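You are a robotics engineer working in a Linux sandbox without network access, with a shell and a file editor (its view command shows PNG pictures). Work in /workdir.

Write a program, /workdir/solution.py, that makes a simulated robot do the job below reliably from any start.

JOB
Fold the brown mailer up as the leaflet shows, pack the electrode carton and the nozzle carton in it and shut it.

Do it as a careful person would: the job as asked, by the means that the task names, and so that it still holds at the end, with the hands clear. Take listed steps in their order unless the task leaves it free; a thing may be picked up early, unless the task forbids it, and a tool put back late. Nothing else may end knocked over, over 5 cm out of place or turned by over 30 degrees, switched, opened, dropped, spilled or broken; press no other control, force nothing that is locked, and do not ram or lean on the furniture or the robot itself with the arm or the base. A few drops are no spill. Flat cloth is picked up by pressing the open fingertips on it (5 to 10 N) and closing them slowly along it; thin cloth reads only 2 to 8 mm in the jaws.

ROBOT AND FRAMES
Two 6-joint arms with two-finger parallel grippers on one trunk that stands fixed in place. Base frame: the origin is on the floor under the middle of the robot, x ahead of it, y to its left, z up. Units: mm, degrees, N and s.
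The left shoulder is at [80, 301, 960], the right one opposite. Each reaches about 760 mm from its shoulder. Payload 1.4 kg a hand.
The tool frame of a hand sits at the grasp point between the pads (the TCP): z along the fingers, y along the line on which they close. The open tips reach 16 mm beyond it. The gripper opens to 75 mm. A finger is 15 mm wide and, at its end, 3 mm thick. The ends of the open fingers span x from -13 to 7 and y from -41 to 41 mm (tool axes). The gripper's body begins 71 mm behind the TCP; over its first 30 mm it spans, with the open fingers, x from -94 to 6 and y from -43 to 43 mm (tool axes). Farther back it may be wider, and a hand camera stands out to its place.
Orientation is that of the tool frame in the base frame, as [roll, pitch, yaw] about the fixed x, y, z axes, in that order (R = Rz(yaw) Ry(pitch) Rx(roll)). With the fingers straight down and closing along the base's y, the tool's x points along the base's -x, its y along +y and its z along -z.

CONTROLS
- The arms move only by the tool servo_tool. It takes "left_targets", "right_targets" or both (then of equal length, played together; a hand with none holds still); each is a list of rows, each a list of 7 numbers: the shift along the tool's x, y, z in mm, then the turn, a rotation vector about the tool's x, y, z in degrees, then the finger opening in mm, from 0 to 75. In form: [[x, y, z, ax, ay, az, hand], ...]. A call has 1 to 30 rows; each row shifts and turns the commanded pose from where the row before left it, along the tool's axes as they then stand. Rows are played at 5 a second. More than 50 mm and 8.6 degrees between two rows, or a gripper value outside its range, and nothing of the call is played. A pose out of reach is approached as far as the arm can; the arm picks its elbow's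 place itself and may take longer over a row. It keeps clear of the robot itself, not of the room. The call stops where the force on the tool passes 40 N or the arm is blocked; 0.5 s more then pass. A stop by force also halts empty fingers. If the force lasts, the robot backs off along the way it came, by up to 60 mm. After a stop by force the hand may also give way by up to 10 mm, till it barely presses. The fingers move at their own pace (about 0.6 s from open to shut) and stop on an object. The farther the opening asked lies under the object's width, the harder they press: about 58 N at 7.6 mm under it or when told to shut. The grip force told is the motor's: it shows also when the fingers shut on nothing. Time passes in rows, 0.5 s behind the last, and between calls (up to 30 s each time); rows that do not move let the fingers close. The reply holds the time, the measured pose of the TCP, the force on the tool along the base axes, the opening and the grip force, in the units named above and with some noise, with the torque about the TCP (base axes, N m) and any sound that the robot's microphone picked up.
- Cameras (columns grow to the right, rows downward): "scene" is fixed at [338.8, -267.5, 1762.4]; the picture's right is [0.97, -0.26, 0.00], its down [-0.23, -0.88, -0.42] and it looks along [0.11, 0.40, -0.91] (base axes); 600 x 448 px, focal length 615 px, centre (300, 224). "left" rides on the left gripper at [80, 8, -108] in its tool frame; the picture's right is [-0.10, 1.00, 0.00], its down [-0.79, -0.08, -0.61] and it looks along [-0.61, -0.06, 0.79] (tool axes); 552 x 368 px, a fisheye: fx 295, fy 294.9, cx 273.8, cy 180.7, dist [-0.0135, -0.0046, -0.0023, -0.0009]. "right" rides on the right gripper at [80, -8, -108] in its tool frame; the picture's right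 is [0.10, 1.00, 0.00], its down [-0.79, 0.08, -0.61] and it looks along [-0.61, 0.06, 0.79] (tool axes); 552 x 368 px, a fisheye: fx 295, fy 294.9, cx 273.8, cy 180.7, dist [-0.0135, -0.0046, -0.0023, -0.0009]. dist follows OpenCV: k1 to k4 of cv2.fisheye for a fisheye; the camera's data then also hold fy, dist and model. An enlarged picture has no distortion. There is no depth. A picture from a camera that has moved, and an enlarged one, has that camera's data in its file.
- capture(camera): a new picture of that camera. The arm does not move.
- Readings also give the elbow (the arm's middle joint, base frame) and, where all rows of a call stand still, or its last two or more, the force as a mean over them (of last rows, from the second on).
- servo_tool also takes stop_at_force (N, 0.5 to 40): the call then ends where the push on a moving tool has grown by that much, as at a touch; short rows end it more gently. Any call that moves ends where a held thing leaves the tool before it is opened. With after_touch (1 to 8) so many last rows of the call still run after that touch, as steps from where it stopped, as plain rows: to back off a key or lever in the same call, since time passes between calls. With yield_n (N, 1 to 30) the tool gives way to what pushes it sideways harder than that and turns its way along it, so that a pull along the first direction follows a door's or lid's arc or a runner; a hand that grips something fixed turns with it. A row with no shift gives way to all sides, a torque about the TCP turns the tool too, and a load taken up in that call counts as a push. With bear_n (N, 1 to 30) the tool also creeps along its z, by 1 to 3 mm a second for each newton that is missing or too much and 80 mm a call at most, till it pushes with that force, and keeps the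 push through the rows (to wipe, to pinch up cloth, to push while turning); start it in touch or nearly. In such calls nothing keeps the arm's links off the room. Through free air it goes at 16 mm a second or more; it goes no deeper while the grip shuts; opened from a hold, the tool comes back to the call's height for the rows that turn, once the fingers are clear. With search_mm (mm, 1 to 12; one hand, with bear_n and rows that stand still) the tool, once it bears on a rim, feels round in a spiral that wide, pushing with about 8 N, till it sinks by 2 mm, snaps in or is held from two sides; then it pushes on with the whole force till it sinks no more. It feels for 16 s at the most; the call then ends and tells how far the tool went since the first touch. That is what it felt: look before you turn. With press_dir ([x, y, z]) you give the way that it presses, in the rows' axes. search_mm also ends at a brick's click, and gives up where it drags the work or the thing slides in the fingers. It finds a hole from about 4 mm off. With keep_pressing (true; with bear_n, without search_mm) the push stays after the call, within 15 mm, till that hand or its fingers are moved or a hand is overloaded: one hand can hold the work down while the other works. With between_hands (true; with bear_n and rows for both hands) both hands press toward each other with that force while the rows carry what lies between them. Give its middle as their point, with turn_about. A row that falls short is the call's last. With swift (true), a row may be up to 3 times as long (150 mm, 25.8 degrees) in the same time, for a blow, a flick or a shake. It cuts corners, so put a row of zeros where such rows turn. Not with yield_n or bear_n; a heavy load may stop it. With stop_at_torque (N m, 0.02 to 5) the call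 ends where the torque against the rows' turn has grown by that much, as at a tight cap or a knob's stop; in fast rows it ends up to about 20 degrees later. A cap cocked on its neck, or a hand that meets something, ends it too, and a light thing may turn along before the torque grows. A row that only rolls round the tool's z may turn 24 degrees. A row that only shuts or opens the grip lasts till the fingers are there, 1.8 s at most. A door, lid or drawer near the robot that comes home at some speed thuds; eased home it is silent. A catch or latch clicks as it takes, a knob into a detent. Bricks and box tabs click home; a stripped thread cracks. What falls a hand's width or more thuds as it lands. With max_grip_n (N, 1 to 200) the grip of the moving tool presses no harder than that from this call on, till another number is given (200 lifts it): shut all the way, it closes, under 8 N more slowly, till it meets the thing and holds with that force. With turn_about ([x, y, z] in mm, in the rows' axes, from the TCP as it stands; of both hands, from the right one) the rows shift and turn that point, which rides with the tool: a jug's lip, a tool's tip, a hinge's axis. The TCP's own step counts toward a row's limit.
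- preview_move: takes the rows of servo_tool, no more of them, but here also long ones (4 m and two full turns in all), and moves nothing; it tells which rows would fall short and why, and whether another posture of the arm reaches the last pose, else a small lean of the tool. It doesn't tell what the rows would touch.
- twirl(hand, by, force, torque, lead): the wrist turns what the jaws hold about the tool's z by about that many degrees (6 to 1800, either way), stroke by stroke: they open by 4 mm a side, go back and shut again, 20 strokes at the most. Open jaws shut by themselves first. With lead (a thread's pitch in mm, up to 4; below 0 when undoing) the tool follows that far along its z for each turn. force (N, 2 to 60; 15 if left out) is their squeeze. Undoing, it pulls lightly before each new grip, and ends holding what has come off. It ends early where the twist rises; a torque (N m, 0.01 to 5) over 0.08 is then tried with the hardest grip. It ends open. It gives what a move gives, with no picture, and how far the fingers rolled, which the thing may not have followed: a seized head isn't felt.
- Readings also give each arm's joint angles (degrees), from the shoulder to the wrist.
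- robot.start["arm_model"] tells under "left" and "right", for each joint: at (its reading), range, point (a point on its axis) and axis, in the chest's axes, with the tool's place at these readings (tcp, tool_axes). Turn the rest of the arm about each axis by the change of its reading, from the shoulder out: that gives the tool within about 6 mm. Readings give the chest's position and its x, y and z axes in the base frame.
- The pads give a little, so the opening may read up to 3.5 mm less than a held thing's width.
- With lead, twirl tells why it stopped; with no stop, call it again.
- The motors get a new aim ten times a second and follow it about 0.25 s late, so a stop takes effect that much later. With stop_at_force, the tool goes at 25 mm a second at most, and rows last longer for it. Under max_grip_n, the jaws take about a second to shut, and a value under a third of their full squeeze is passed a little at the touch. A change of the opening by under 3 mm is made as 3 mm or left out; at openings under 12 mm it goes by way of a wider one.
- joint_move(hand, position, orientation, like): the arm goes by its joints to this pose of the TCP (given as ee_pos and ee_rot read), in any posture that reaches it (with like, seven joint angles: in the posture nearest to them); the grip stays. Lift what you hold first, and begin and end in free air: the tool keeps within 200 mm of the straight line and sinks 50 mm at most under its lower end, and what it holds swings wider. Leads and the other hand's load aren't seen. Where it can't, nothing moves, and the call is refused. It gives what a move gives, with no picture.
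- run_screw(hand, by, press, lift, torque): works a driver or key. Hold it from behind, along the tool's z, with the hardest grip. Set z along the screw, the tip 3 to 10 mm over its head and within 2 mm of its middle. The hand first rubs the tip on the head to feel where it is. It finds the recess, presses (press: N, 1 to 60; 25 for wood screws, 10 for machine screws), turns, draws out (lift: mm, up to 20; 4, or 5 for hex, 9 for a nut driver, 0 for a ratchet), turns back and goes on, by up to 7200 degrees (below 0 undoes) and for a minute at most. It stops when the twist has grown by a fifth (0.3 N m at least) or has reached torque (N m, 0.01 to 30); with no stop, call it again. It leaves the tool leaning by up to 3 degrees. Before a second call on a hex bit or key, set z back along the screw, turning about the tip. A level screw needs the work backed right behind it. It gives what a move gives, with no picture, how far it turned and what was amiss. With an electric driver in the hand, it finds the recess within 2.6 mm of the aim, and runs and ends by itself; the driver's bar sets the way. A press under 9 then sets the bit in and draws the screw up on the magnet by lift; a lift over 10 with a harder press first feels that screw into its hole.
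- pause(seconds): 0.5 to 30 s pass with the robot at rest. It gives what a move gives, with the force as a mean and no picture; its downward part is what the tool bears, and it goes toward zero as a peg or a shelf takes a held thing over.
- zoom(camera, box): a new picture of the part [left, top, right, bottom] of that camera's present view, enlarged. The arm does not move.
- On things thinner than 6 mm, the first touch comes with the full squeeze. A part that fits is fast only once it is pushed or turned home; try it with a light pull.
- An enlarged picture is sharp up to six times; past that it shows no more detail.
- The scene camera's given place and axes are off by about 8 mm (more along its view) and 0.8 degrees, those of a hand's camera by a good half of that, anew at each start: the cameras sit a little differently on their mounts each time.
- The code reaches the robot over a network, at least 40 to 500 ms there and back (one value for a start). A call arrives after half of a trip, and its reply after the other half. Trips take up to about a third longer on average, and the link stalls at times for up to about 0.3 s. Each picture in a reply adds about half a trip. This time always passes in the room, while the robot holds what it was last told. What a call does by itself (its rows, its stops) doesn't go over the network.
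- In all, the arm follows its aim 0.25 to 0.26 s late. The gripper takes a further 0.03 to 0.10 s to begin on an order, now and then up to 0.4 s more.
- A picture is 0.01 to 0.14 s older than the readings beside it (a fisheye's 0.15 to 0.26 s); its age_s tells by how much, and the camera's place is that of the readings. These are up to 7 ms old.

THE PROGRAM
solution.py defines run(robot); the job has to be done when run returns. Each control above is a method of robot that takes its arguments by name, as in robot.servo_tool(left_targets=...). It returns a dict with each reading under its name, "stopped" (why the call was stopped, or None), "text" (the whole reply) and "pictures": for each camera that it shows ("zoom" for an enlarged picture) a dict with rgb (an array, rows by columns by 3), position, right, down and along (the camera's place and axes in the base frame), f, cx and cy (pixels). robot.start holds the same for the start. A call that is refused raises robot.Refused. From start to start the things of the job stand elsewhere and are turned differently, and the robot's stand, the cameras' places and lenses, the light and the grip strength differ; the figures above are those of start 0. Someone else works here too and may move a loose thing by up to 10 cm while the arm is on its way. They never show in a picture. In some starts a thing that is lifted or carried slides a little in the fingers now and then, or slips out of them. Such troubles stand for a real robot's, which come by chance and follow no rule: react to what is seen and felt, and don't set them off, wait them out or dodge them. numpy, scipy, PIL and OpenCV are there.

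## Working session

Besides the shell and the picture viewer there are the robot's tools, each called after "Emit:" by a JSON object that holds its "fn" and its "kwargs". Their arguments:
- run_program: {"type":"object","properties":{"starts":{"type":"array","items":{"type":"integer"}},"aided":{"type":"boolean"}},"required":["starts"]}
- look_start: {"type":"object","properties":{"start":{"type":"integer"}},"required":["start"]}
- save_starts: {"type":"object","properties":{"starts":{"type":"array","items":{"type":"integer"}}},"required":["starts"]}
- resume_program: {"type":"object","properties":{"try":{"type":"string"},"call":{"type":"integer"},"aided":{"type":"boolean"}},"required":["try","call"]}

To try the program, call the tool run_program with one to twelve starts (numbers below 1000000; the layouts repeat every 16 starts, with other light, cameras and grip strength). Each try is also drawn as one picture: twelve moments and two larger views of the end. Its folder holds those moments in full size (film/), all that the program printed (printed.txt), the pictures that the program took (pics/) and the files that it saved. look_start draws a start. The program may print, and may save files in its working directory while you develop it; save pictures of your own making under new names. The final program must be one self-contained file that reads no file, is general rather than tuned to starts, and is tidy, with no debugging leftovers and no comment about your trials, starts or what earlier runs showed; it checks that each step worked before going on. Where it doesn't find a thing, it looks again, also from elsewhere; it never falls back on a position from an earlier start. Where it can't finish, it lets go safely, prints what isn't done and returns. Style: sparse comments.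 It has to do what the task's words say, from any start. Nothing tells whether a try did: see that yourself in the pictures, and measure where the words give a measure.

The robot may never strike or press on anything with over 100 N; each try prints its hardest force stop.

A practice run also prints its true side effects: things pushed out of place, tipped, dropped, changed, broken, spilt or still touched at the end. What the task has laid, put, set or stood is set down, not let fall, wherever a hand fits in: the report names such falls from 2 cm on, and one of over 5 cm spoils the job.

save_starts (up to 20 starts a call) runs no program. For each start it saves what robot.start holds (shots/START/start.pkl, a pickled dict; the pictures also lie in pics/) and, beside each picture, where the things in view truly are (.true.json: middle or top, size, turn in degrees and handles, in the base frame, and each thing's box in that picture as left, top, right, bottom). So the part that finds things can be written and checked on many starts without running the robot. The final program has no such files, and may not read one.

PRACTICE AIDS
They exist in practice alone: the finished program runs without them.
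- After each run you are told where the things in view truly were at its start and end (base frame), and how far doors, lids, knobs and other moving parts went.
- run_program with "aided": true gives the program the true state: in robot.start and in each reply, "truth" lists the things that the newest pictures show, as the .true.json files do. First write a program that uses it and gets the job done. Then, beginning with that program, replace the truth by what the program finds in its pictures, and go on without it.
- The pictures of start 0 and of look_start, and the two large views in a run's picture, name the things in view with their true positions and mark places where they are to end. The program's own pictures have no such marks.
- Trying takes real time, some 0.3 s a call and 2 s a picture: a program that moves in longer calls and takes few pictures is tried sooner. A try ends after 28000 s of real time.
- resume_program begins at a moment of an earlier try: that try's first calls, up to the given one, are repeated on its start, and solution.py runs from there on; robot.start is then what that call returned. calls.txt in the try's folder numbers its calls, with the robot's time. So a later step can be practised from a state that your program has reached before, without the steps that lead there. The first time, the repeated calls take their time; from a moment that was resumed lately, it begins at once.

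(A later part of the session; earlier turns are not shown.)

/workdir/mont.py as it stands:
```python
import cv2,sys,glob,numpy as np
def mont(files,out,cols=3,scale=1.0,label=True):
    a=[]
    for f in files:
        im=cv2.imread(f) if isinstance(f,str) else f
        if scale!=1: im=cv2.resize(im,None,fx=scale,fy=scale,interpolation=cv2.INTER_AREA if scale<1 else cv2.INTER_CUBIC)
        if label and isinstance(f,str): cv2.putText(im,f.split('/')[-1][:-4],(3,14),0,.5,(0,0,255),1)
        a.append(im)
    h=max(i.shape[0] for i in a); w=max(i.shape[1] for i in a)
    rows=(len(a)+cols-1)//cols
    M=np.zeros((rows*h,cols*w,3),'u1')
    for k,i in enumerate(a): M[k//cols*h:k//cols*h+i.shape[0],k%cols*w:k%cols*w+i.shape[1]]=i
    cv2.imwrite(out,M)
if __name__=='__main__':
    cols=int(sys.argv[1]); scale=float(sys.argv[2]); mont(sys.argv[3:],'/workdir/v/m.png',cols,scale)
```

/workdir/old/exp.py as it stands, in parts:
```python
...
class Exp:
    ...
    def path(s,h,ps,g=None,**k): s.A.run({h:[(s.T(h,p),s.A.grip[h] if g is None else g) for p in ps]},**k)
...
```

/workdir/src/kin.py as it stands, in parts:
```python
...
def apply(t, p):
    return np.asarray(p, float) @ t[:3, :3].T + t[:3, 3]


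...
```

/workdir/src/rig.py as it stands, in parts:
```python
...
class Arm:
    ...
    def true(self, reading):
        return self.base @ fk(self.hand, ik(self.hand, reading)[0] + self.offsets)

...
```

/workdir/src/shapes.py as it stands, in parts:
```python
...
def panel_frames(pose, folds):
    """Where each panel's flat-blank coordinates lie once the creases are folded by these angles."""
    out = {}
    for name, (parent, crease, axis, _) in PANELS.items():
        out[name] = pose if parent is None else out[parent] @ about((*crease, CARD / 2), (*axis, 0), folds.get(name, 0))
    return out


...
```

```bash
cd /workdir; cat src/rig.py src/shapes.py
```

```text
from shapes import *

STIFFNESS = np.array([240, 240, 240, 22, 20, 15.0])
SWEEP = np.array([7, 7, 6, 4, 3.5, 1.8])
OTHER = {'left': 'right', 'right': 'left'}
FINGERS_DOWN = np.diag([-1, 1, -1.0])
PARK = {hand: frame(FINGERS_DOWN, (270, 440 * s, 970)) for hand, s in SIDE.items()}


class Trouble(Exception):
    pass


class Way:
    """A pose of the tool, its opening, and the force that it is to exert at a point."""

    def __init__(self, pose, grip, force=None, at=None):
        self.pose, self.grip, self.force = pose, float(np.clip(grip, 0, 75)), force
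        self.at = pose[:3, 3] if at is None else at


class Arm:
    """Maps between an arm's readings and where it truly is."""

    def __init__(self, hand, start):
        self.hand = hand
        self.offsets, self.base, self.mount = np.zeros(6), np.eye(4), np.eye(4)
        self.command, self.grip = read_pose(start, hand), float(start[hand + '_grip_width'])

    def true(self, reading):
        return self.base @ fk(self.hand, ik(self.hand, reading)[0] + self.offsets)

    def joints_for(self, way):
        q = ik(self.hand, inv(self.base) @ way.pose)[0]
        if way.force is not None:
            q = q + np.degrees(jacobian(self.hand, q, way.at)[:3].T @ way.force / STIFFNESS)
        return q - self.offsets

    def margin(self, way):
        return min(ik(self.hand, inv(self.base) @ way.pose)[1] + 2, joint_margin(self.joints_for(way)))


class Rig:
    def __init__(self, robot):
        self.robot, self.last = robot, robot.start
        self.arms = {hand: Arm(hand, robot.start) for hand in HANDS}
        self.things = np.zeros((0, 3))
        self.sounds, self.offs = [], []
        self.random = np.random.default_rng(0)

    def pose(self, hand):
        return self.arms[hand].true(read_pose(self.last, hand))

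    def width(self, hand):
        return self.last[hand + '_grip_width']

    def squeeze(self, hand):
        return self.last[hand + '_grasp_force']

    def force(self, hand):
        return np.array(self.last.get(hand + '_mean force', self.last[hand + '_ft_force']), float)

    def resync(self, hand):
        """The command is the measured pose plus the joints' deflection under the measured load."""
        reading = read_pose(self.last, hand)
        q = ik(hand, reading)[0]
        load = np.r_[self.last[hand + '_ft_force'], self.last[hand + '_wrist_torque']] * bool(self.last['stopped'])
        self.arms[hand].command = fk(hand, q - np.degrees(jacobian(hand, q, reading[:3, 3]).T @ load / STIFFNESS))

    def play(self, tracks, **options):
        """tracks: for each hand one (commanded pose, opening) a row. Tells whether all were played."""
        for first in range(0, len(next(iter(tracks.values()))), 30):
            rows = {}
            for hand, track in tracks.items():
                arm, rows[hand + '_targets'] = self.arms[hand], []
                for pose, grip in track[first:first + 30]:
                    rows[hand + '_targets'].append([*untwist(inv(arm.command) @ pose).round(4).tolist(), grip])
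                    arm.command, arm.grip = pose, grip
            self.last = self.robot.servo_tool(**rows, **options)
            self.sounds += [key + str(value) for key, value in self.last.items() if 'click' in key + str(value)[:200]]
            if self.last['stopped'] or 'out of reach' in self.last['text']:
                log('INTERRUPTED', self.last['stopped'], [(k, v) for k, v in self.last.items() if 'reach' in k])
                for hand in HANDS:
                    if self.last['stopped'] or f'{hand} hand out of reach' in self.last['text']:
                        self.resync(hand)
                return False
        return True

    def together(self, ways, step=12.0, turn=6.0, hold=0, **options):
        """Straight moves through the ways given for one hand or, in step, for both."""
        tracks = {hand: [(self.arms[hand].command, 0)] for hand in ways}
        for stage in zip(*ways.values()):
            goals = {}
            for hand, way in zip(ways, stage):
                if self.arms[hand].margin(way) < 0.5:
                    raise Trouble(f'the {hand} hand cannot reach {way.pose[:3, 3].round()}')
                goals[hand] = (tracks[hand][-1][0], fk(hand, self.arms[hand].joints_for(way)), way.grip)
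            moves = np.array([untwist(inv(a) @ b) for a, b, _ in goals.values()]).reshape(-1, 2, 3)
            n = int((np.linalg.norm(moves, axis=2) / (step, turn)).max()) + 1
            for hand, (a, b, grip) in goals.items():
                tracks[hand] += [(between(a, b, (i + 1) / n), grip) for i in range(n)]
        return self.play({hand: track[1:] + track[-1:] * hold for hand, track in tracks.items()}, **options)

    def move(self, hand, ways, **options):
        return self.together({hand: ways}, **options)

    def settle(self, ways, axes=(1, 1, 1), within=2.0, tries=3):
        """Makes up for the joints' friction until the hands' working points are where these ways put them."""
        extra = {hand: np.zeros(3) for hand in ways}
        for _ in range(tries):
            errors = {hand: (way.at - apply(self.pose(hand) @ inv(way.pose), way.at)) * axes for hand, way in ways.items()}
            if max(map(np.linalg.norm, errors.values())) < within:
                break
            for hand in ways:
                extra[hand] += np.clip(0.8 * errors[hand], -10, 10)
            self.together({hand: [Way(frame(None, extra[hand]) @ way.pose, way.grip, way.force, way.at + extra[hand])]
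                           for hand, way in ways.items()}, hold=1)
        return extra

    def ease(self, ways):
        """How far a pose of both hands is from the joints' limits, the shelf and the other arm."""
        q = {hand: ik(hand, way.pose)[0] for hand, way in ways.items()}
        apart = arm_gap('left', q['left'], 75, arm_points('right', q['right'], 75)) if len(q) > 1 else np.inf
        return min(apart, *(min(self.arms[hand].margin(way) * 2, arm_gap(hand, q[hand], 75, SHELF)) for hand, way in ways.items()))

    def obstacles(self, hand):
        other = OTHER[hand]
        q = ik(other, self.pose(other))[0]
        return np.concatenate([self.things, SHELF, arm_points(other, q, self.width(other))])

    def clearance(self, hand, q, grip, points):
        return min(arm_gap(hand, q, grip, points), height_over_table(hand, q, grip))

    def route(self, hand, start, goal, grip, room=16.0):
        """Joint angles to pass on a free way, or None. Near its ends the way may be as tight as they are."""
        points = self.obstacles(hand)
        probes = hand_corners(hand, grip)[::5]
        ends = [(apply(fk(hand, q), probes), self.clearance(hand, q, grip, points) - 2) for q in (start, goal)]

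        def clear(q):
            at = apply(fk(hand, q), probes)
            need = min(room, *(gap + 0.12 * np.linalg.norm(at - end, axis=1).max() for end, gap in ends))
            return self.clearance(hand, q, grip, points) >= need

        def free(a, b):
            n = int(abs(b - a) @ SWEEP / 20) + 2
            return all(clear(a + (b - a) * f) for f in sorted(np.arange(1, n + 1) / n, key=lambda f: (f * 2.618) % 1))

        def nearest(tree, q):
            return min(tree, key=lambda path: abs(path[-1] - q) @ SWEEP)

        trees = [[[start]], [[goal]]]
        path = [start, goal] if free(start, goal) else None
        for attempt in range(0 if path else 700):
            grown, other = trees[attempt % 2], trees[1 - attempt % 2]
            branch = grown[-self.random.integers(1, min(len(grown), 12) + 1)] if attempt % 3 else grown[0]
            pose = fk(hand, branch[-1])
            shift = self.random.normal(25 * UP - 25 * pose[:3, 2], 35) * self.random.uniform(0.4, 1.8)
            aimed = between(pose, fk(hand, other[0][0]), self.random.uniform(0, 0.5) ** 2)
            q, margin = ik(hand, frame(None, shift) @ aimed @ twist(np.r_[0, 0, 0, self.random.normal(0, 7, 3)]))
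            if margin > 3 and free(branch[-1], q):
                grown.append(branch + [q])
                link = nearest(other, q)
                if free(q, link[-1]):
                    path = (grown[-1] + link[::-1])[::1 - 2 * (attempt % 2)]
                    break
        if path is None:
            return None
        stations = [0]
        while stations[-1] < len(path) - 1:
            i = stations[-1]
            stations.append(next(k for k in range(len(path) - 1, i, -1) if k == i + 1 or free(path[i], path[k])))
        return [path[i] for i in stations[1:]]

    def travel(self, hand, pose, grip=None, hold=1):
        arm = self.arms[hand]
        way = Way(pose, arm.grip if grip is None else grip)
        if arm.margin(way) < 0.5:
            raise Trouble(f'the {hand} hand cannot reach {pose[:3, 3].round()}')
        start, goal = ik(hand, self.pose(hand))[0], ik(hand, pose)[0]
        stations = self.route(hand, start, goal, max(way.grip, min(arm.grip, self.width(hand))))
        if stations is None:
            raise Trouble(f'the {hand} hand has no free way to {pose[:3, 3].round()}')
        q, track = ik(hand, arm.command)[0], []
        for station in stations:
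            target = arm.joints_for(Way(fk(hand, station), 0))
            for n in range(1, 80):
                poses = [fk(hand, q + (target - q) * i / n) for i in range(n + 1)]
                steps = np.array([untwist(inv(a) @ b) for a, b in zip(poses, poses[1:])])
                if (np.linalg.norm(steps.reshape(-1, 2, 3), axis=2) < (42, 8.3)).all():
                    break
            track += [(p, way.grip) for p in poses[1:]]
            q = target
        if not self.play({hand: track + track[-1:] * hold}):
            raise Trouble(f'the {hand} hand was stopped on its way')
        reading = read_pose(self.last, hand)
        self.offs.append((hand, ik(hand, arm.command)[0], ik(hand, reading)[0], ik(hand, track[max(-3, -len(track))][0])[0], reading[:3, 3] - arm.command[:3, 3]))
        if np.linalg.norm(reading[:3, 3] - arm.command[:3, 3]) > 12:
            log('DRIFT', hand, reading[:3, 3] - arm.command[:3, 3])
            arm.command = reading

    def park(self, hand):
        if np.linalg.norm(self.pose(hand)[:3, 3] - PARK[hand][:3, 3]) > 20:
            self.travel(hand, PARK[hand])
from kin import *
import cv2
from scipy.spatial import ConvexHull

# The blank's frame: origin under the middle of its floor, x along the long side, y toward the lid.
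CARD = 3.0
EAR = [(85, 55.2), (129, 55.2), (132.7, 59), (132.7, 93), (108, 107.4), (85, 109.3)]
WING = [(76.8, 113.5), (86, 115), (95, 119), (104, 125.5), (113, 135.5), (121, 146), (127.7, 156.5),
        (127.7, 187), (76.8, 204.7)]
INNER = [(154, -49), (211.7, -46), (211.7, -10), (214.7, -8), (214.7, 8), (211.7, 10), (211.7, 46), (154, 49)]
END = {1: 'right', -1: 'left'}


def mirrored(half):
    return half + [(-x, y) for x, y in half[::-1]]


def make_panels():
    """name: (parent, a point of its crease, the crease's axis, outline in the flat blank), parents first."""
    panels = {
        'floor': (None, None, None, mirrored([(88.3, -51.5), (88.3, 51.5)])),
        'front': ('floor', (0, -51.5), (-1, 0),
                  mirrored([(3, -100.7), (8.5, -104.5), (11, -111), (85, -111), (85, -51.5)])),
        'back': ('floor', (0, 51.5), (1, 0), mirrored([(85, 51.5), (85, 109.8)])),
        'lid': ('back', (0, 109.8), (1, 0), mirrored([(76.8, 109.8), (76.8, 210)])),
        'tuck': ('lid', (0, 210), (1, 0),
                 mirrored([(73, 210), (73, 241), (71.4, 249), (66.8, 256), (60, 260.6), (52, 262.2)])),
    }
    for s, end in END.items():
        for name, parent, x, outline in (
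                ('front ear', 'front', 85, [(x, -y) for x, y in EAR[::-1]]),
                ('back ear', 'back', 85, EAR),
                ('wing', 'lid', 76.8, WING),
                ('outer', 'floor', 88.3, [(88.3, -53.3), (147.3, -53.3), (147.3, 53.3), (88.3, 53.3)]),
                ('top', end + ' outer', 147.3, [(147.3, -49.3), (154, -49), (154, 49), (147.3, 49.3)]),
                ('inner', end + ' top', 154, INNER)):
            panels[f'{end} {name}'] = (parent, (s * x, 0), (0, -s), [(s * a, b) for a, b in outline][::s])
    return {k: (p, c, a, np.array(o, float)) for k, (p, c, a, o) in panels.items()}


PANELS = make_panels()


def panel_frames(pose, folds):
    """Where each panel's flat-blank coordinates lie once the creases are folded by these angles."""
    out = {}
    for name, (parent, crease, axis, _) in PANELS.items():
        out[name] = pose if parent is None else out[parent] @ about((*crease, CARD / 2), (*axis, 0), folds.get(name, 0))
    return out


def level(points, z):
    return np.column_stack([points, np.full(len(points), float(z))])


def fill(outline, step):
    """Points on and inside a polygon."""
    rim = [a + (b - a) * f for a, b in zip(outline, np.roll(outline, -1, 0))
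           for f in np.arange(0, 1, 1 / np.ceil(np.linalg.norm(b - a) / step))]
    lo, hi = outline.min(0), outline.max(0)
    grid = np.mgrid[lo[0]:hi[0]:step, lo[1]:hi[1]:step].reshape(2, -1).T
    contour = outline.astype(np.float32)
    return np.array(rim + [p for p in grid if cv2.pointPolygonTest(contour, tuple(p), True) > step / 3])


PANEL_POINTS = {name: level(fill(p[3], 7.0), CARD / 2) for name, p in PANELS.items()}


def mailer_points(pose, folds):
    return np.concatenate([apply(t, PANEL_POINTS[name]) for name, t in panel_frames(pose, folds).items()])


def block(x0, x1, y0, y1, z0, z1):
    return np.array([(x, y, z) for x in (x0, x1) for y in (y0, y1) for z in (z0, z1)], float)


def faces(corners):
    return np.unique(ConvexHull(corners).equations.round(5), axis=0)


def shell(x0, x1, y0, y1, z0, z1, step):
    """Points on the faces of a block."""
    axes = [np.linspace(a, b, int((b - a) / step) + 2) for a, b in ((x0, x1), (y0, y1), (z0, z1))]
    p = np.stack(np.meshgrid(*axes), -1).reshape(-1, 3)
    return p[((p == (x0, y0, z0)) | (p == (x1, y1, z1))).any(1)]


TIP = 16.0
FINGER_RINGS = [block(x, 6.5, 0, thick, z, z) for z, x, thick in
                ((TIP, -5.5, 3), (-7, -28, 6), (-29, -53, 14), (-54, -94, 24), (-71, -94, 24))]
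FINGER = [np.concatenate(pair) for pair in zip(FINGER_RINGS, FINGER_RINGS[1:])]
BODY = {hand: [block(-94, 6, -43, 43, -95, -71), block(-94, -74, -15, 15, -125, -95),
               block(-20, 80, 8 * s - 5, 8 * s + 5, -127, -117), block(70, 101, 8 * s - 15, 8 * s + 15, -137, -100)]
        for hand, s in SIDE.items()}
FINGER_FACES = [faces(part) for part in FINGER]
BODY_FACES = {hand: [faces(part) for part in parts] for hand, parts in BODY.items()}
SHELF = shell(60, 160, -410, 410, 830, 893, 20)


def links(hand, q):
    """The tool's pose and the arm behind the gripper as capsules (end, end, radius)."""
    tool, p, a = fk(hand, q, True)
    wrist = apply(tool, (-44, 0, -166.3))
    ahead = a[4] * SIDE[hand]
    knee = p[2] + 50 * unit(np.cross(p[3] - p[2], a[2]))
    return tool, [(apply(tool, (-44, 0, -115)), wrist, 31), (wrist, wrist + 70 * ahead, 34),
                  (p[3] - 15 * a[3], p[3] + 15 * a[3], 38), (p[3], wrist + 55 * ahead, 25), (knee, p[3], 38),
                  (p[2] - 20 * a[2], p[2] + 20 * a[2], 52)]


def finger_gap(tool, grip, points):
    local = (points - tool[:3, 3]) @ tool[:3, :3]
    local[:, 1] = abs(local[:, 1]) - grip / 2
    return np.min([(local @ f[:, :3].T + f[:, 3]).max(1) for f in FINGER_FACES], 0)


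def arm_gap(hand, q, grip, points):
    """The least distance between an arm and some points, below zero where they lie inside it."""
    tool, capsules = links(hand, q)
    gap = np.inf
    for a, b, radius in capsules:
        along = np.clip((points - a) @ (b - a) / ((b - a) @ (b - a)), 0, 1)
        gap = min(gap, np.linalg.norm(points - a - along[:, None] * (b - a), axis=1).min() - radius)
    local = (points - tool[:3, 3]) @ tool[:3, :3]
    near = (abs(local - (0, 0, -60)) < (150, 110, 130)).all(1)
    if near.any():
        gap = min(gap, finger_gap(tool, grip, points[near]).min(),
                  *((local[near] @ f[:, :3].T + f[:, 3]).max(1).min() for f in BODY_FACES[hand]))
    return min(gap, 50.0)


def hand_corners(hand, grip):
    finger = np.concatenate(FINGER_RINGS)[::2] + (0, grip / 2, 0)
    return np.concatenate([finger, finger * (1, -1, 1)] + BODY[hand])


def height_over_table(hand, q, grip):
    tool, capsules = links(hand, q)
    return min(apply(tool, hand_corners(hand, grip))[:, 2].min(), *(min(a[2], b[2]) - r for a, b, r in capsules)) - TABLE


BALL = np.array([unit(v) for v in np.mgrid[-1:2, -1:2, -1:2].reshape(3, -1).T if v.any()])


def arm_points(hand, q, grip):
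    """Points that outline an arm."""
    tool, capsules = links(hand, q)
    corners = hand_corners(hand, grip)
    halfway = [(corners[:-k] + corners[k:]) / 2 for k in (1, 2, 4)]
    balls = [a + (b - a) * f + r * BALL for a, b, r in capsules
             for f in np.linspace(0, 1, int(np.linalg.norm(b - a) / 35) + 2)]
    return np.concatenate([apply(tool, np.concatenate([corners] + halfway))] + balls)
```

```bash
cd /workdir; cat src/kin.py src/cam.py dev/lab.py dev/dry.py
```

```text
import numpy as np
from scipy.spatial.transform import Rotation as Ro

HANDS = ('left', 'right')
SIDE = {'left': 1.0, 'right': -1.0}
TABLE = 740.0
Q_LO = np.array([-148, -88, 2, -88, 2, -118.0])
Q_HI = np.array([173, 118, 175, 88, 178, 118.0])
Q_REF = np.array([0, 0, 90, 90, 90, 0.0])
UP = np.array([0, 0, 1.0])


def log(*words):
    print(*words)


def unit(v):
    v = np.asarray(v, float)
    return v / np.linalg.norm(v)


def rot(axis, deg):
    x, y, z = axis
    k = np.array([[0, -z, y], [z, 0, -x], [-y, x, 0.0]])
    a = np.radians(deg)
    return np.eye(3) + np.sin(a) * k + (1 - np.cos(a)) * (k @ k)


def frame(r=None, p=(0, 0, 0)):
    t = np.eye(4)
    if r is not None:
        t[:3, :3] = r
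    t[:3, 3] = p
    return t


def inv(t):
    return frame(t[:3, :3].T, -t[:3, :3].T @ t[:3, 3])


def apply(t, p):
    return np.asarray(p, float) @ t[:3, :3].T + t[:3, 3]


def about(point, axis, deg):
    r = rot(axis, deg)
    return frame(r, np.asarray(point, float) - r @ point)


def twist(v):
    return frame(Ro.from_rotvec(v[3:6], degrees=True).as_matrix(), v[:3])


def untwist(t):
    return np.r_[t[:3, 3], Ro.from_matrix(t[:3, :3]).as_rotvec(degrees=True)]


def planar(x, y, yaw, z=TABLE):
    return frame(rot(UP, yaw), (x, y, z))


def yaw_of(t):
    return np.degrees(np.arctan2(t[1, 0], t[0, 0]))


def wrap(a, period=360.0):
    return (a + period / 2) % period - period / 2


def joint_axes(hand):
    s = SIDE[hand]
    points = np.array([[60, 0, 919], [80, 0, 960], [80, 0, 1224], [325, 0, 1284],
                       [364.5, 0, 1210], [325, 0, 1174.7]]) + [0, 300 * s, 0]
    axes = np.array([[0, 0, -s], [0, 1, 0], [0, 1, 0], [0, 1, 0], [s, 0, 0], [0, 0, s]])
    return points, axes, frame(np.diag([-1, 1, -1.0]), (281, 300 * s, 1043.7))


def fk(hand, q, full=False):
    points, axes, tool = joint_axes(hand)
    t, ps, axs = np.eye(4), [], []
    for p, a, d in zip(points, axes, q - Q_REF):
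        ps.append(apply(t, p))
        axs.append(t[:3, :3] @ a)
        t = t @ about(p, a, d)
    return (t @ tool, np.array(ps), np.array(axs)) if full else t @ tool


def ik(hand, t):
    """Elbow-up joint angles for a tool pose, and the margin (degrees) to the nearest limit."""
    s = SIDE[hand]
    r = t[:3, :3]
    wrist = apply(t, (-44, 0, -166.3)) - (60, 300 * s, 960)
    heading = np.degrees(np.arctan2(wrist[1], wrist[0]))
    m = rot(UP, -heading) @ r @ np.diag([-1, 1, -1.0])
    pitch, roll, spin = Ro.from_matrix(m).as_euler('YXZ', degrees=True)
    u = np.hypot(wrist[0], wrist[1]) - 20 + 74 * np.sin(np.radians(pitch))
    v = wrist[2] + 74 * np.cos(np.radians(pitch))
    d, fore = np.hypot(u, v), np.hypot(245, 60)
    c = (d * d - 264 ** 2 - fore ** 2) / (2 * 264 * fore)
    bend = np.arccos(np.clip(c, -1, 1))
    q2 = np.degrees(np.arctan2(u, v) - np.arctan2(fore * np.sin(bend), 264 + fore * np.cos(bend)))
    q3 = np.degrees(bend) + 13.76
    q = np.array([-s * heading, q2, q3, 180 + pitch - q2 - q3, 90 + s * roll, s * spin])
    return q, joint_margin(q) - max(0.0, d - 264 - fore)


def joint_margin(q):
    return min((q - Q_LO).min(), (Q_HI - q).min(), q[2] - 30)


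def joints(reply, hand):
    return np.array(reply[hand + '_joint angles'], float)[[0, 1, 3, 4, 5, 6]]


def read_pose(reply, hand):
    return frame(Ro.from_euler('xyz', reply[hand + '_ee_rot'], degrees=True).as_matrix(),
                 reply[hand + '_ee_pos'])


def between(a, b, f):
    turn = Ro.from_matrix(a[:3, :3].T @ b[:3, :3]).as_rotvec()
    return frame(a[:3, :3] @ Ro.from_rotvec(turn * f).as_matrix(), a[:3, 3] + f * (b[:3, 3] - a[:3, 3]))


def aim(along, back):
    """Tool axes with the fingers along one direction and the camera side toward another."""
    z = unit(along)
    x = unit(np.asarray(back, float) - z * (z @ back))
    return np.column_stack([x, np.cross(z, x), z])


def jacobian(hand, q, point):
    """Metres of a point's motion, and turn, for each radian of each joint."""
    _, p, a = fk(hand, q, True)
    return np.vstack([np.cross(a, (point - p) / 1000).T, a.T])
import numpy as np, cv2
from kin import *


class View:
    """A picture with its camera; pose has the columns right, down, along."""

    def __init__(self, pic, pose=None):
        self.rgb = pic['rgb']
        self.f, self.fy = pic['f'], pic.get('fy', pic['f'])
        self.c = np.array([pic['cx'], pic['cy']])
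        self.dist = np.array(pic['dist']) if pic.get('model') == 'fisheye' else None
        axes = np.column_stack([pic['right'], pic['down'], pic['along']])
        self.given = frame(Ro.from_matrix(axes).as_matrix(), pic['position'])
        self.pose = self.given.copy() if pose is None else pose

    def project(self, points, pose=None):
        pose = self.pose if pose is None else pose
        d = (points - pose[:3, 3]) @ pose[:3, :3]
        if self.dist is None:
            xy = d[..., :2] / np.maximum(d[..., 2:], 1.0)
        else:
            r = np.maximum(np.hypot(d[..., 0], d[..., 1]), 1e-9)
            a = np.minimum(np.arctan2(r, d[..., 2]), 1.35)
            k, a2 = self.dist, a * a
            xy = d[..., :2] * (a * (1 + a2 * (k[0] + a2 * (k[1] + a2 * (k[2] + a2 * k[3])))) / r)[..., None]
        return xy * (self.f, self.fy) + self.c - 0.5

    def rays(self, pixels):
        xy = (np.asarray(pixels, float) + 0.5 - self.c) / (self.f, self.fy)
        if self.dist is None:
            d = np.concatenate([xy, np.ones(xy.shape[:-1] + (1,))], -1)
        else:
            r = np.maximum(np.linalg.norm(xy, axis=-1, keepdims=True), 1e-9)
            a, k = r, self.dist
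            for _ in range(6):
                a2 = a * a
                a = r / (1 + a2 * (k[0] + a2 * (k[1] + a2 * (k[2] + a2 * k[3]))))
            d = np.concatenate([xy / r * np.sin(a), np.cos(a)], -1)
        return d @ self.pose[:3, :3].T

    def on_level(self, pixels, z):
        d = self.rays(pixels)
        return self.pose[:3, 3] + d * ((z - self.pose[2, 3]) / d[..., 2:])


def sample(image, uv, border=0):
    uv = np.asarray(uv, np.float32)
    return cv2.remap(image, uv[..., 0], uv[..., 1], cv2.INTER_LINEAR, borderValue=(border,) * 4)
import sys,pickle,os,glob
sys.path.insert(0,'/workdir/src')
from fold import *
np.set_printoptions(precision=1,suppress=True,linewidth=170)
def tname(n): return n[13:].replace(' wall top',' top').replace(' wall','').replace('lid wing','wing').replace('tuck flap','tuck').replace('lid tuck','tuck').replace('lid flap','tuck')
def angles(r): return {tname(t['name']):round(t['now'],1) for t in r.get('truth',[]) if 'now' in t}
def truepose(r):
    m=[t for t in r.get('truth',[]) if t['name']=='brown mailer']
    return m[0] if m else None
def ab(k): return k.replace('left ','L').replace('right ','R').replace('front ear','fe').replace('back ear','be')
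class Count:
    def __init__(s,robot,n=0): s.r=robot; s.n=n; s.start=robot.start; s.Refused=robot.Refused
    def __getattr__(s,k):
        f=getattr(s.r,k)
        def g(**a):
            r=f(**a); s.n+=1; J=s.__dict__.get('J')
            if J is not None and type(s.r).__name__!='Fake':
                last=r if 'left_ee_pos' in r else J.rig.last
                with open('states.pkl','ab') as fh: pickle.dump(dict(arms=J.rig.arms,pose=J.pose,folds=J.folds,n=s.n,seen=J.seen,last={k:v for k,v in last.items() if k!='pictures'}),fh)
            return r
        return g
class Lab(Folder):
    seen={}
    def show(s,tag,h,off=TIPS):
        r=s.rig.last; m=truepose(r); a=angles(r)
        ch={ab(k):v for k,v in a.items() if abs(v-s.seen.get(k,0))>.9}; s.seen.update({k:v for k,v in a.items() if ab(k) in ch})
        P='' if m is None else '%d,%d,%d/%d/%d'%(*m['centre'],m['yaw'],m['tilt'])
        extra=[f'{k}={v}' for k,v in r.items() if 'sound' in k or 'heard' in k or 'click' in k]
        print(s.rig.robot.n,tag,s.where(h,off).round().astype(int),(s.rig.force(h)@s.pose[:3,:3]).round().astype(int),'g%.1f/%d'%(s.rig.width(h),s.rig.squeeze(h)),P if P!=s.seen.get('P') else '',' '.join(f'{k}={v}' for k,v in ch.items()),*extra); s.seen['P']=P
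    def zoom(s,w=150):
        from cam import View
        u,v=View(s.scene).project(apply(s.pose,(0,20,40))); s.rig.last['truth']=s.rig.robot.zoom(camera='scene',box=[int(u-w),int(v-w*.75),int(u+w),int(v+w*.75)]).get('truth',[])
    def raise_edge(s,h,n,*a): s.pried=n; Folder.raise_edge(s,h,n,*a)
    def tips(s,h,w=60): s.rig.robot.zoom(camera=h,box=[274-w,165-int(w*.67),274+w,165+int(w*.67)])
    def cap(s,h): s.rig.last['truth']=s.rig.robot.capture(camera=h).get('truth',[])
    def sync(s):
        if type(s.rig.robot.r).__name__=='Fake':
            for k in ('front','tuck','left inner','right inner'):
                if k==getattr(s,'pried',None): s.folds[k]=max(s.folds.get(k,0),15)
        s.zoom(); m=truepose(s.rig.last)
        if m:
            ax=[t['axis'] for t in s.rig.last['truth'] if t['name'].endswith('outer wall')]
            yaw=m['yaw']
            if ax: y2=yaw+wrap(np.degrees(np.arctan2(ax[0][1],ax[0][0]))-90-yaw,180); yaw=(yaw+2*y2)/3
            s.pose=planar(*m['centre'][:2],yaw)
        s.folds.update(angles(s.rig.last))
    def save(s,tag):
        pickle.dump(dict(arms=s.rig.arms,pose=s.pose,folds=s.folds,n=s.rig.robot.n,scene=s.scene,seen=s.seen,last={k:v for k,v in s.rig.last.items() if k!='pictures'}),open(tag+'.pkl','wb')); print('SAVED',tag,s.rig.robot.n)
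def begin(robot,state=None,start=14):
    robot=Count(robot,1)
    if isinstance(state,tuple):
        fh=open(glob.glob(f'/workdir/runs/{state[0]:03d}_*')[0]+'/states.pkl','rb')
        while True:
            d=pickle.load(fh)
            if d['n']==state[1]: break
        d['scene']=pickle.load(open(f'/workdir/shots/{start}/start.pkl','rb'))['pictures']['scene']; robot.start=d['last']
    elif state: d=pickle.load(open(state,'rb')); robot.start=d['last']
    J=Lab(Rig(robot)); robot.J=J
    if state:
        J.rig.arms=d['arms']; J.pose=d['pose']; J.folds=d['folds']; robot.n=d['n']; J.scene=d['scene']; J.seen=d['seen']
        if d['last']['stopped']:
            for h in HANDS: J.rig.resync(h)
        if type(robot.r).__name__=='Fake': robot.r.place(J)
    else:
        cal=pickle.load(open(f'/workdir/dev/cal{start}.pkl','rb'))
        for h in HANDS: a=J.rig.arms[h]; a.offsets=cal[h]['dq']; a.base=frame(None,(0,0,3 if h=='right' else 1))@cal[h]['base']; a.mount=cal[h]['mount']
        J.scene=pickle.load(open(f'/workdir/shots/{start}/start.pkl','rb'))['pictures']['scene']; J.pose=planar(374,60,-85.6)
    if type(robot.r).__name__=='Fake': robot.r.J=J
    return J
import sys,pickle,importlib.util,os,time
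sys.path.insert(0,'/workdir/src')
from rig import *
class Fake:
    class Refused(Exception): pass
    J=None
    def __init__(s,start):
        s.start=pickle.load(open(f'/workdir/shots/{start}/start.pkl','rb')); s.start['truth']=[]
        s.g={h:75 for h in HANDS}; s.T={h:frame(FINGERS_DOWN,(260,480*SIDE[h],980)) for h in HANDS}; s.t=0; s.n=0; s.start.update({k:v for k,v in s.reply().items() if k!='pictures'})
    def place(s,J):
        for h in HANDS: s.T[h]=J.rig.arms[h].command; s.g[h]=J.rig.arms[h].grip
        J.rig.last=s.reply()
    def reply(s):
        r={'stopped':None,'text':'','t':s.t,'truth':[],'pictures':{}}; s.n+=1
        for h in HANDS:
            r[h+'_ee_pos']=s.T[h][:3,3]; r[h+'_ee_rot']=Ro.from_matrix(s.T[h][:3,:3]).as_euler('xyz',degrees=True)
            r[h+'_mean force']=r[h+'_ft_force']=r[h+'_wrist_torque']=[0,0,0]; r[h+'_grip_width']=s.g[h]+4*(20<s.g[h]<65); r[h+'_grasp_force']=0
        return r
    def servo_tool(s,left_targets=None,right_targets=None,**k):
        rows={'left':left_targets,'right':right_targets}; worst={}
        for i in range(len(left_targets or right_targets)):
            s.t+=.2
            for h in HANDS:
                if rows[h]:
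                    row=np.array(rows[h][i]); assert np.linalg.norm(row[:3])<=50 and np.linalg.norm(row[3:6])<=8.6
                    s.T[h]=s.T[h]@twist(row[:6]); s.g[h]=row[6]; q,m=ik(h,s.T[h]); o=OTHER[h]
                    for k,v,lim in (('limit',m,4),('other',arm_gap(h,q,s.g[h],arm_points(o,ik(o,s.T[o])[0],s.g[o])),20),('shelf',arm_gap(h,q,s.g[h],SHELF),20),('table',height_over_table(h,q,s.g[h]),-6)):
                        if v<lim: worst[k]=min(worst.get(k,99),round(v))
                    if s.J is not None and s.J.pose is not None:
                        tips=[apply(s.T[h],(0.5,k*s.g[h]/2,TIP)) for k in (1,-1)]; Th=s.J.rig.arms[h].true(s.T[h]); qt=ik(h,Th)[0]; tips=[apply(Th,(0.5,k*s.g[h]/2,TIP)) for k in (1,-1)]
                        if i%2==0 or i==len(rows[h])-1:
                          for n,t in panel_frames(s.J.pose,s.J.folds).items():
                            p=apply(t,PANEL_POINTS[n]); p=p[(np.min([np.linalg.norm(p-c,axis=1) for c in tips],0)>25)&(p[:,2]>TABLE+5)]
                            if len(p):
                                v=arm_gap(h,qt,s.g[h],p)
                                if v<6: worst[n]=min(worst.get(n,99),round(v))
        s.t+=.7
        if worst: print('DRY:',worst)
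        return s.reply()
    def pause(s,seconds): s.t+=seconds; return s.reply()
    def capture(s,camera): s.n+=1; return {'pictures':{camera:s.start['pictures'][camera]}}
    def zoom(s,camera,box): s.n+=1; return {'pictures':{'zoom':s.start['pictures'][camera]}}
_jf=Arm.joints_for
if __name__=='__main__':
    Arm.joints_for=lambda s,w:_jf(s,Way(w.pose,w.grip))
    spec=importlib.util.spec_from_file_location('sol','/workdir/solution.py'); m=importlib.util.module_from_spec(spec); spec.loader.exec_module(m)
    os.chdir('/tmp'); f=Fake(int(sys.argv[1])); t=time.time(); m.run(f); print('calls',f.n,'time',round(f.t),'cpu',round(time.time()-t))
```

```bash
cd /workdir; cat runs/049_start14/printed.txt; ls runs/049_start14 runs/049_start14/pics | tail -40; tail -12 runs/049_start14/calls.txt | cut -c1-300; python3 - <<'E'
import json,glob
d=json.load(open(glob.glob('shots/14/pics/*scene*.true.json')[0]))
for t in (d if isinstance(d,list) else d.get('things',d)): print(t)
E
```

```text
131 down [-217  -20    2] [0 1 8] g65.9/0  
132 edge [-206  -20    3] [-11  -1   4] g66.7/4  
133 up [-173  -21   67] [ 0  0 -2] g65.9/0  Ltop=7.9
134 off [-216  -19   35] [1 1 0] g65.9/0 407,0,741/-90/0 
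edge at [-211.6  -20.     9.2]
137 down [-217  -19    2] [ 1 -1  7] g65.6/0  
138 edge [-204  -21    3] [-11   2   5] g66.4/3  
139 up [-175  -20   67] [-1  2 -1] g65.9/0  Linner=12.4 Ltop=27.1 Louter=19.6
140 off [-217  -19   36] [1 2 0] g65.9/0 407,0,741/-89/0 Linner=3.0 Ltop=11.3 Louter=5.5
edge at [-208.5  -20.    27.3]
143 in [-193   -8    4] [-1  2 -2] g0.0/41  Linner=2.0 Ltop=9.7
144 [15. 25.] [-177   -6   34] [-2  2 -1] g0.0/41 407,1,741/-89/0 Linner=6.9 Ltop=18.3 Louter=13.3
145 [40. 26.] [-153   -7   68] [-2  1 -1] g0.0/41  Ltop=20.8 Louter=37.1
146 [68. 28.] [-110   -8   92] [ 0  1 -2] g0.0/41  Louter=68.7
147 [88. 50.] [-68  -8  88] [-3 -2  1] g0.0/41  Linner=13.0 Ltop=32.7 Lfe=91.6 Louter=90.6 Lbe=91.1
148 [90. 60.] [-76  -6  79] [ 0 -1  2] g55.4/0  Linner=14.0 Ltop=47.7
149 [90. 90.] [-72  -7  59] [-1  0  2] g61.6/0  Ltop=71.6 Lfe=89.9 Lbe=89.9
151 [ 90. 110.] [-67  -7  47] [-2 -2  5] g45.6/0  Ltop=79.6 Linner=29.6
152 [ 90. 135.] [-69  -6  35] [-3  0  1] g40.0/0  Linner=48.1 Ltop=84.5 back=82.8
154 [ 90. 160.] [-76  -7  28] [-4 -2  4] g22.4/2  Linner=70.9 Ltop=89.0
155 16 [-78  -6  28] [-6 -4  9] g18.9/37 407,1,741/-90/0 Linner=78.0 Ltop=85.6
156 shut [-78  -6  28] [-4 -2  9] g19.2/13 407,0,741/-90/0 Linner=79.4 Ltop=84.6
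157 shut [-79  -6  28] [-6 -4 10] g17.6/32  Linner=85.1 Lfe=92.7 Ltop=80.6 Lbe=92.3
159 open [-80  -5  25] [1 0 2] g29.7/0  Linner=76.9 Louter=88.3 Lfe=89.2 Lbe=89.1
160 away [-77 -23  86] [ 0  0 -2] g29.4/0 407,1,741/-89/0 Linner=46.8 Lfe=86.3 Ltop=49.4 Louter=55.3
SAVED side1 162
[]
runs/049_start14:
calls.txt
film
film.png
pics
printed.txt
side1.pkl
solution.py
states.pkl

runs/049_start14/pics:
168_zoom.json
168_zoom.png
175_zoom.json
175_zoom.png
181_zoom.json
181_zoom.png
191_left.json
191_left.png
194_left.json
194_left.png
200_left.json
200_left.png
204_zoom.json
204_zoom.png
151 344.7 s servo_tool
152 346.9 s servo_tool
153 347.1 s capture
154 348.8 s servo_tool
155 349.9 s servo_tool
156 351.9 s servo_tool
157 354.0 s servo_tool
158 354.1 s capture
159 355.6 s servo_tool
160 357.1 s servo_tool
161 360.4 s servo_tool
162 360.5 s zoom
{'name': 'brown mailer', 'centre': [374.0, 60.0, 741.0], 'size': [176.0, 103.0, 3.0], 'yaw': -86.0, 'tilt': 0, 'foot_top_z': [740.0, 743.0], 'box': [258, 228, 331, 313]}
{'name': 'electrode carton', 'centre': [340.0, 415.0, 748.0], 'size': [118.0, 38.0, 17.0], 'yaw': 61.0, 'tilt': 0, 'foot_top_z': [740.0, 757.0], 'box': [155, 195, 178, 217]}
{'name': 'brown mailer inside', 'top': [378.0, 61.0, 743.0], 'size': [132.0, 76.0], 'yaw': -86.0}
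{'name': 'nozzle carton', 'centre': [440.0, -198.0, 748.0], 'size': [80.0, 36.0, 17.0], 'yaw': 62.0, 'tilt': 0, 'foot_top_z': [740.0, 757.0], 'box': [419, 295, 457, 341]}
{'name': 'brown mailer left wall top', 'centre': [362.0, 211.0, 741.0], 'moves': 'turns', 'axis': [1.0, 0.08, 0.0], 'pivot': [362.0, 207.0, 741.0], 'now': -0.0, 'shut_open': [90.0, 0.0], 'box': [231, 214, 258, 255]}
{'name': 'brown mailer left outer wall', 'centre': [365.0, 178.0, 741.0], 'moves': 'turns', 'axis': [1.0, 0.08, 0.0], 'pivot': [367.0, 148.0, 741.0], 'now': -0.0, 'shut_open': [90.0, 0.0], 'box': [232, 220, 284, 271]}
{'name': 'brown mailer right front ear', 'centre': [303.0, -53.0, 741.0], 'handles': [[308.0, -69.0, 741.0]], 'moves': 'turns', 'axis': [-1.0, -0.08, 0.0], 'pivot': [299.0, -31.0, 741.0], 'now': -0.0, 'shut_open': [90.0, 0.0]}
{'name': 'brown mailer left inner wall', 'centre': [360.0, 243.0, 741.0], 'handles': [[358.0, 264.0, 741.0]], 'moves': 'turns', 'axis': [1.0, 0.08, 0.0], 'pivot': [362.0, 214.0, 741.0], 'now': -0.0, 'shut_open': [90.0, 0.0], 'box': [207, 209, 256, 254]}
{'name': 'brown mailer left front ear', 'centre': [286.0, 161.0, 741.0], 'handles': [[289.0, 179.0, 741.0]], 'moves': 'turns', 'axis': [1.0, 0.08, 0.0], 'pivot': [286.0, 139.0, 741.0], 'now': -0.0, 'shut_open': [90.0, 0.0], 'box': [228, 263, 258, 297]}
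{'name': 'brown mailer left back ear', 'centre': [445.0, 174.0, 741.0], 'handles': [[440.0, 190.0, 741.0]], 'moves': 'turns', 'axis': [1.0, 0.08, 0.0], 'pivot': [449.0, 151.0, 741.0], 'now': 0.0, 'shut_open': [90.0, 0.0], 'box': [272, 201, 299, 227]}
{'name': 'brown mailer front wall', 'centre': [293.0, 54.0, 741.0], 'moves': 'turns', 'axis': [-0.08, 1.0, 0.0], 'pivot': [322.0, 56.0, 741.0], 'now': 0.0, 'shut_open': [90.0, 0.0], 'box': [243, 272, 328, 342]}
{'name': 'brown mailer right outer wall', 'centre': [383.0, -57.0, 741.0], 'moves': 'turns', 'axis': [-1.0, -0.08, 0.0], 'pivot': [381.0, -28.0, 741.0], 'now': -0.0, 'shut_open': [90.0, 0.0], 'box': [378, 281, 386, 293]}
{'name': 'brown mailer right wall top', 'centre': [385.0, -90.0, 741.0], 'moves': 'turns', 'axis': [-1.0, -0.08, 0.0], 'pivot': [385.0, -86.0, 741.0], 'now': -0.0, 'shut_open': [90.0, 0.0]}
{'name': 'brown mailer right inner wall', 'centre': [388.0, -122.0, 741.0], 'handles': [[390.0, -143.0, 741.0]], 'moves': 'turns', 'axis': [-1.0, -0.08, 0.0], 'pivot': [386.0, -93.0, 741.0], 'now': -0.0, 'shut_open': [90.0, 0.0], 'box': [387, 289, 413, 318]}
{'name': 'brown mailer back wall', 'centre': [455.0, 67.0, 741.0], 'moves': 'turns', 'axis': [0.08, -1.0, 0.0], 'pivot': [425.0, 64.0, 741.0], 'now': -0.0, 'shut_open': [90.0, 0.0], 'box': [285, 205, 372, 252]}
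{'name': 'brown mailer left lid wing', 'centre': [526.0, 171.0, 741.0], 'handles': [[535.0, 192.0, 741.0]], 'moves': 'turns', 'axis': [1.0, 0.08, 0.0], 'pivot': [526.0, 149.0, 741.0], 'now': 0.0, 'shut_open': [90.0, 0.0], 'box': [294, 166, 325, 205]}
```

View /workdir/v/leaf.png

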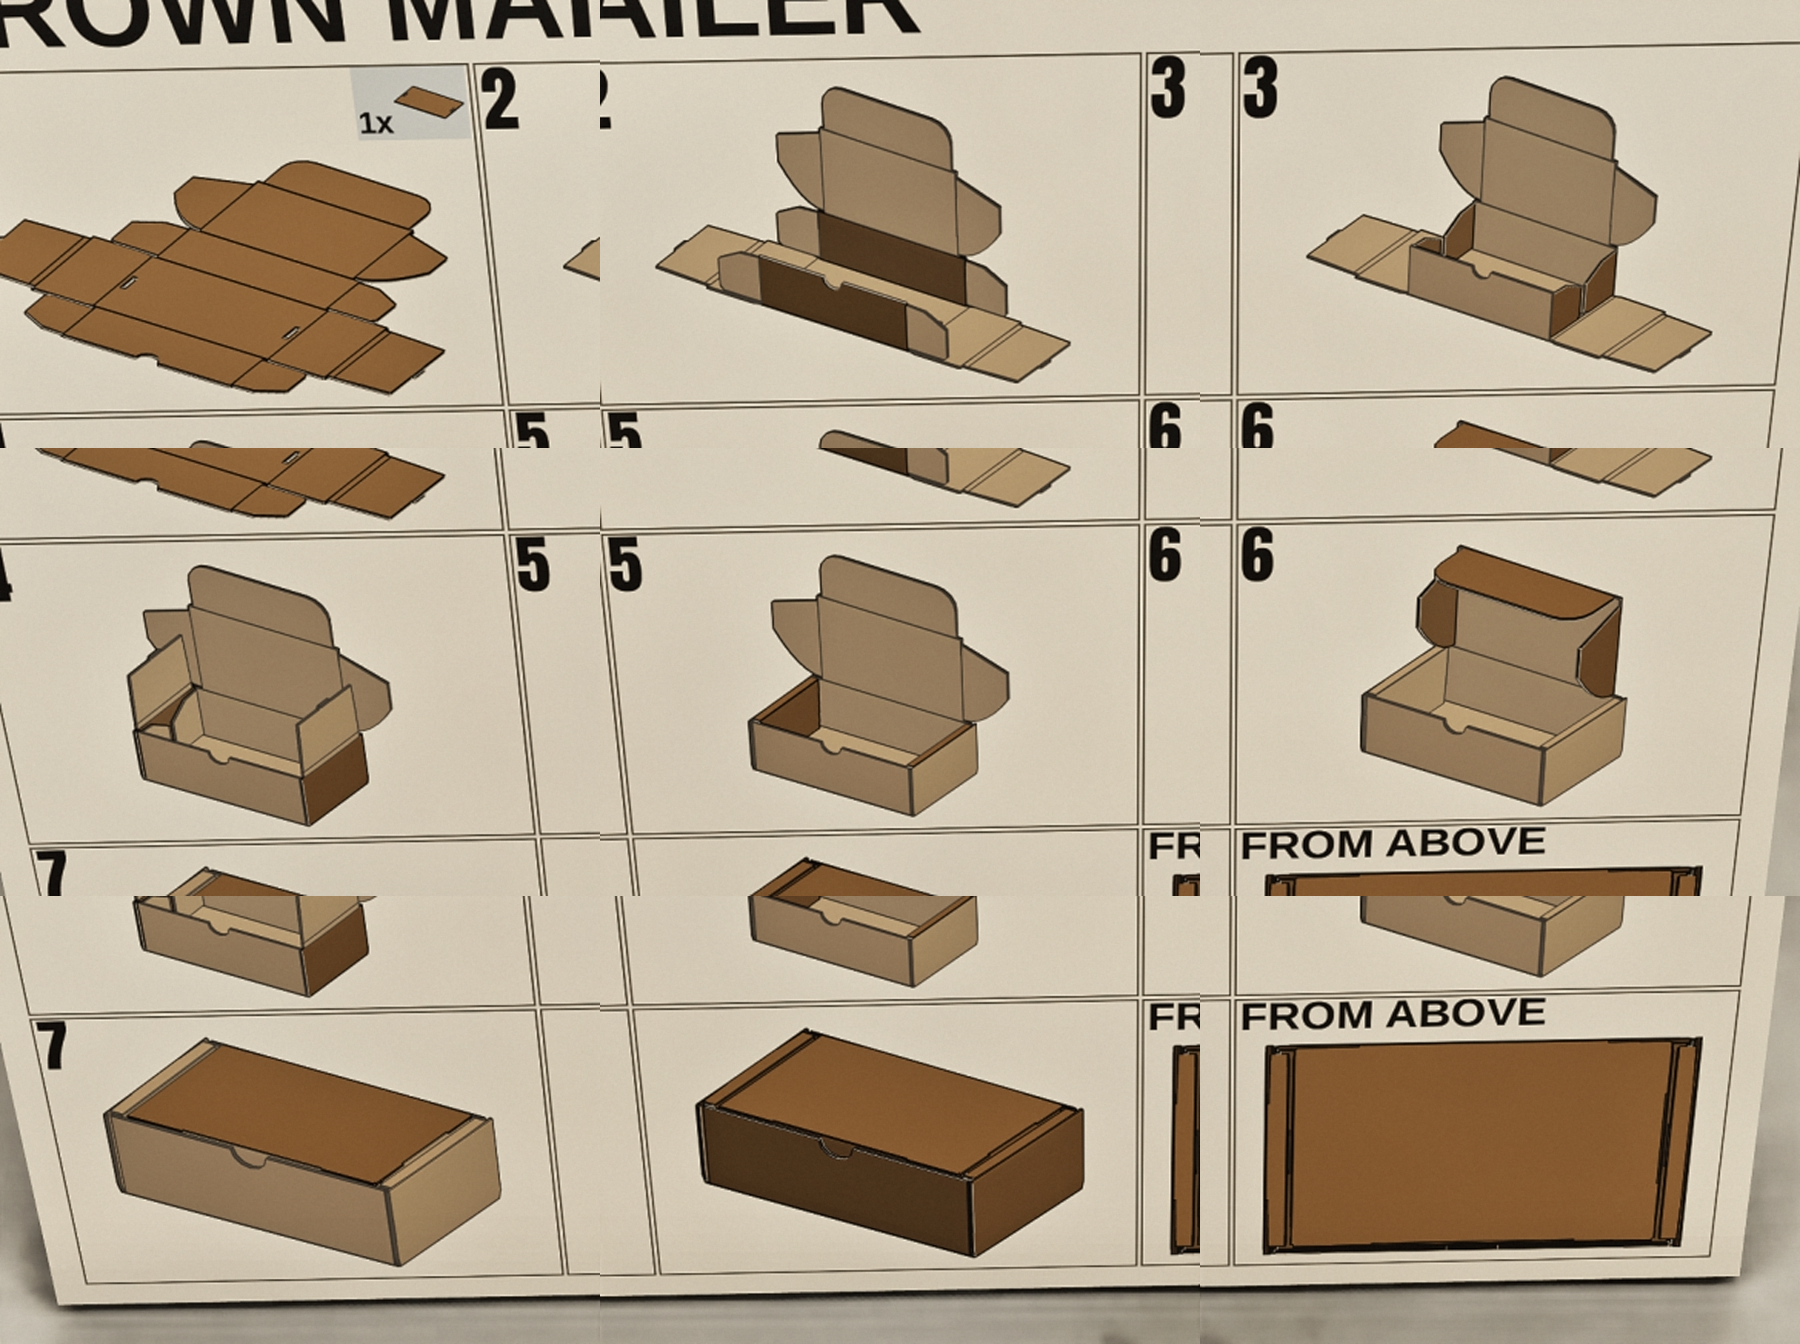

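```bash
cd /workdir; python3 mont.py 2 1.6 runs/049_start14/pics/191_left.png runs/049_start14/pics/194_left.png runs/049_start14/pics/200_left.png runs/049_start14/pics/204_zoom.png; python3 - <<'E'
import sys; sys.path.insert(0,'src')
from shapes import *
np.set_printoptions(precision=1,suppress=True)
for o,t,i in ((90.6,84.5,48.1),(90.6,89,70.9),(90.6,85.6,78),(90.6,84.6,79.4),(90.6,80.6,85.1),(90,90,90),(90.6,80,99)):
    F=panel_frames(np.eye(4),{'right outer':o,'right top':t,'right inner':i})['right inner']
    print(o,t,i,apply(F,[(154,0,1.5),(211.7,0,0),(211.7,0,3),(214.7,0,0),(214.7,0,3)])[:,[0,2]].ravel())
E
```

```text
90.6 84.5 48.1 [81.  61.1 37.9 22.7 40.  20.5 35.7 20.6 37.8 18.4]
90.6 89 70.9 [81.  60.5 60.3  6.7 63.1  5.7 59.3  3.8 62.1  2.8]
90.6 85.6 78 [81.  60.9 63.8  5.8 66.7  5.  63.   2.9 65.9  2.1]
90.6 84.6 79.4 [81.  61.1 64.2  5.8 67.1  5.  63.4  2.9 66.3  2.1]
90.6 80.6 85.1 [81.1 61.5 65.9  5.8 68.9  5.1 65.2  2.9 68.1  2.2]
90 90 90 [81.6 60.5 80.1  2.8 83.1  2.8 80.1 -0.2 83.1 -0.2]
90.6 80 99 [81.1 61.6 79.2  3.9 82.2  3.9 79.1  0.9 82.1  0.9]
```

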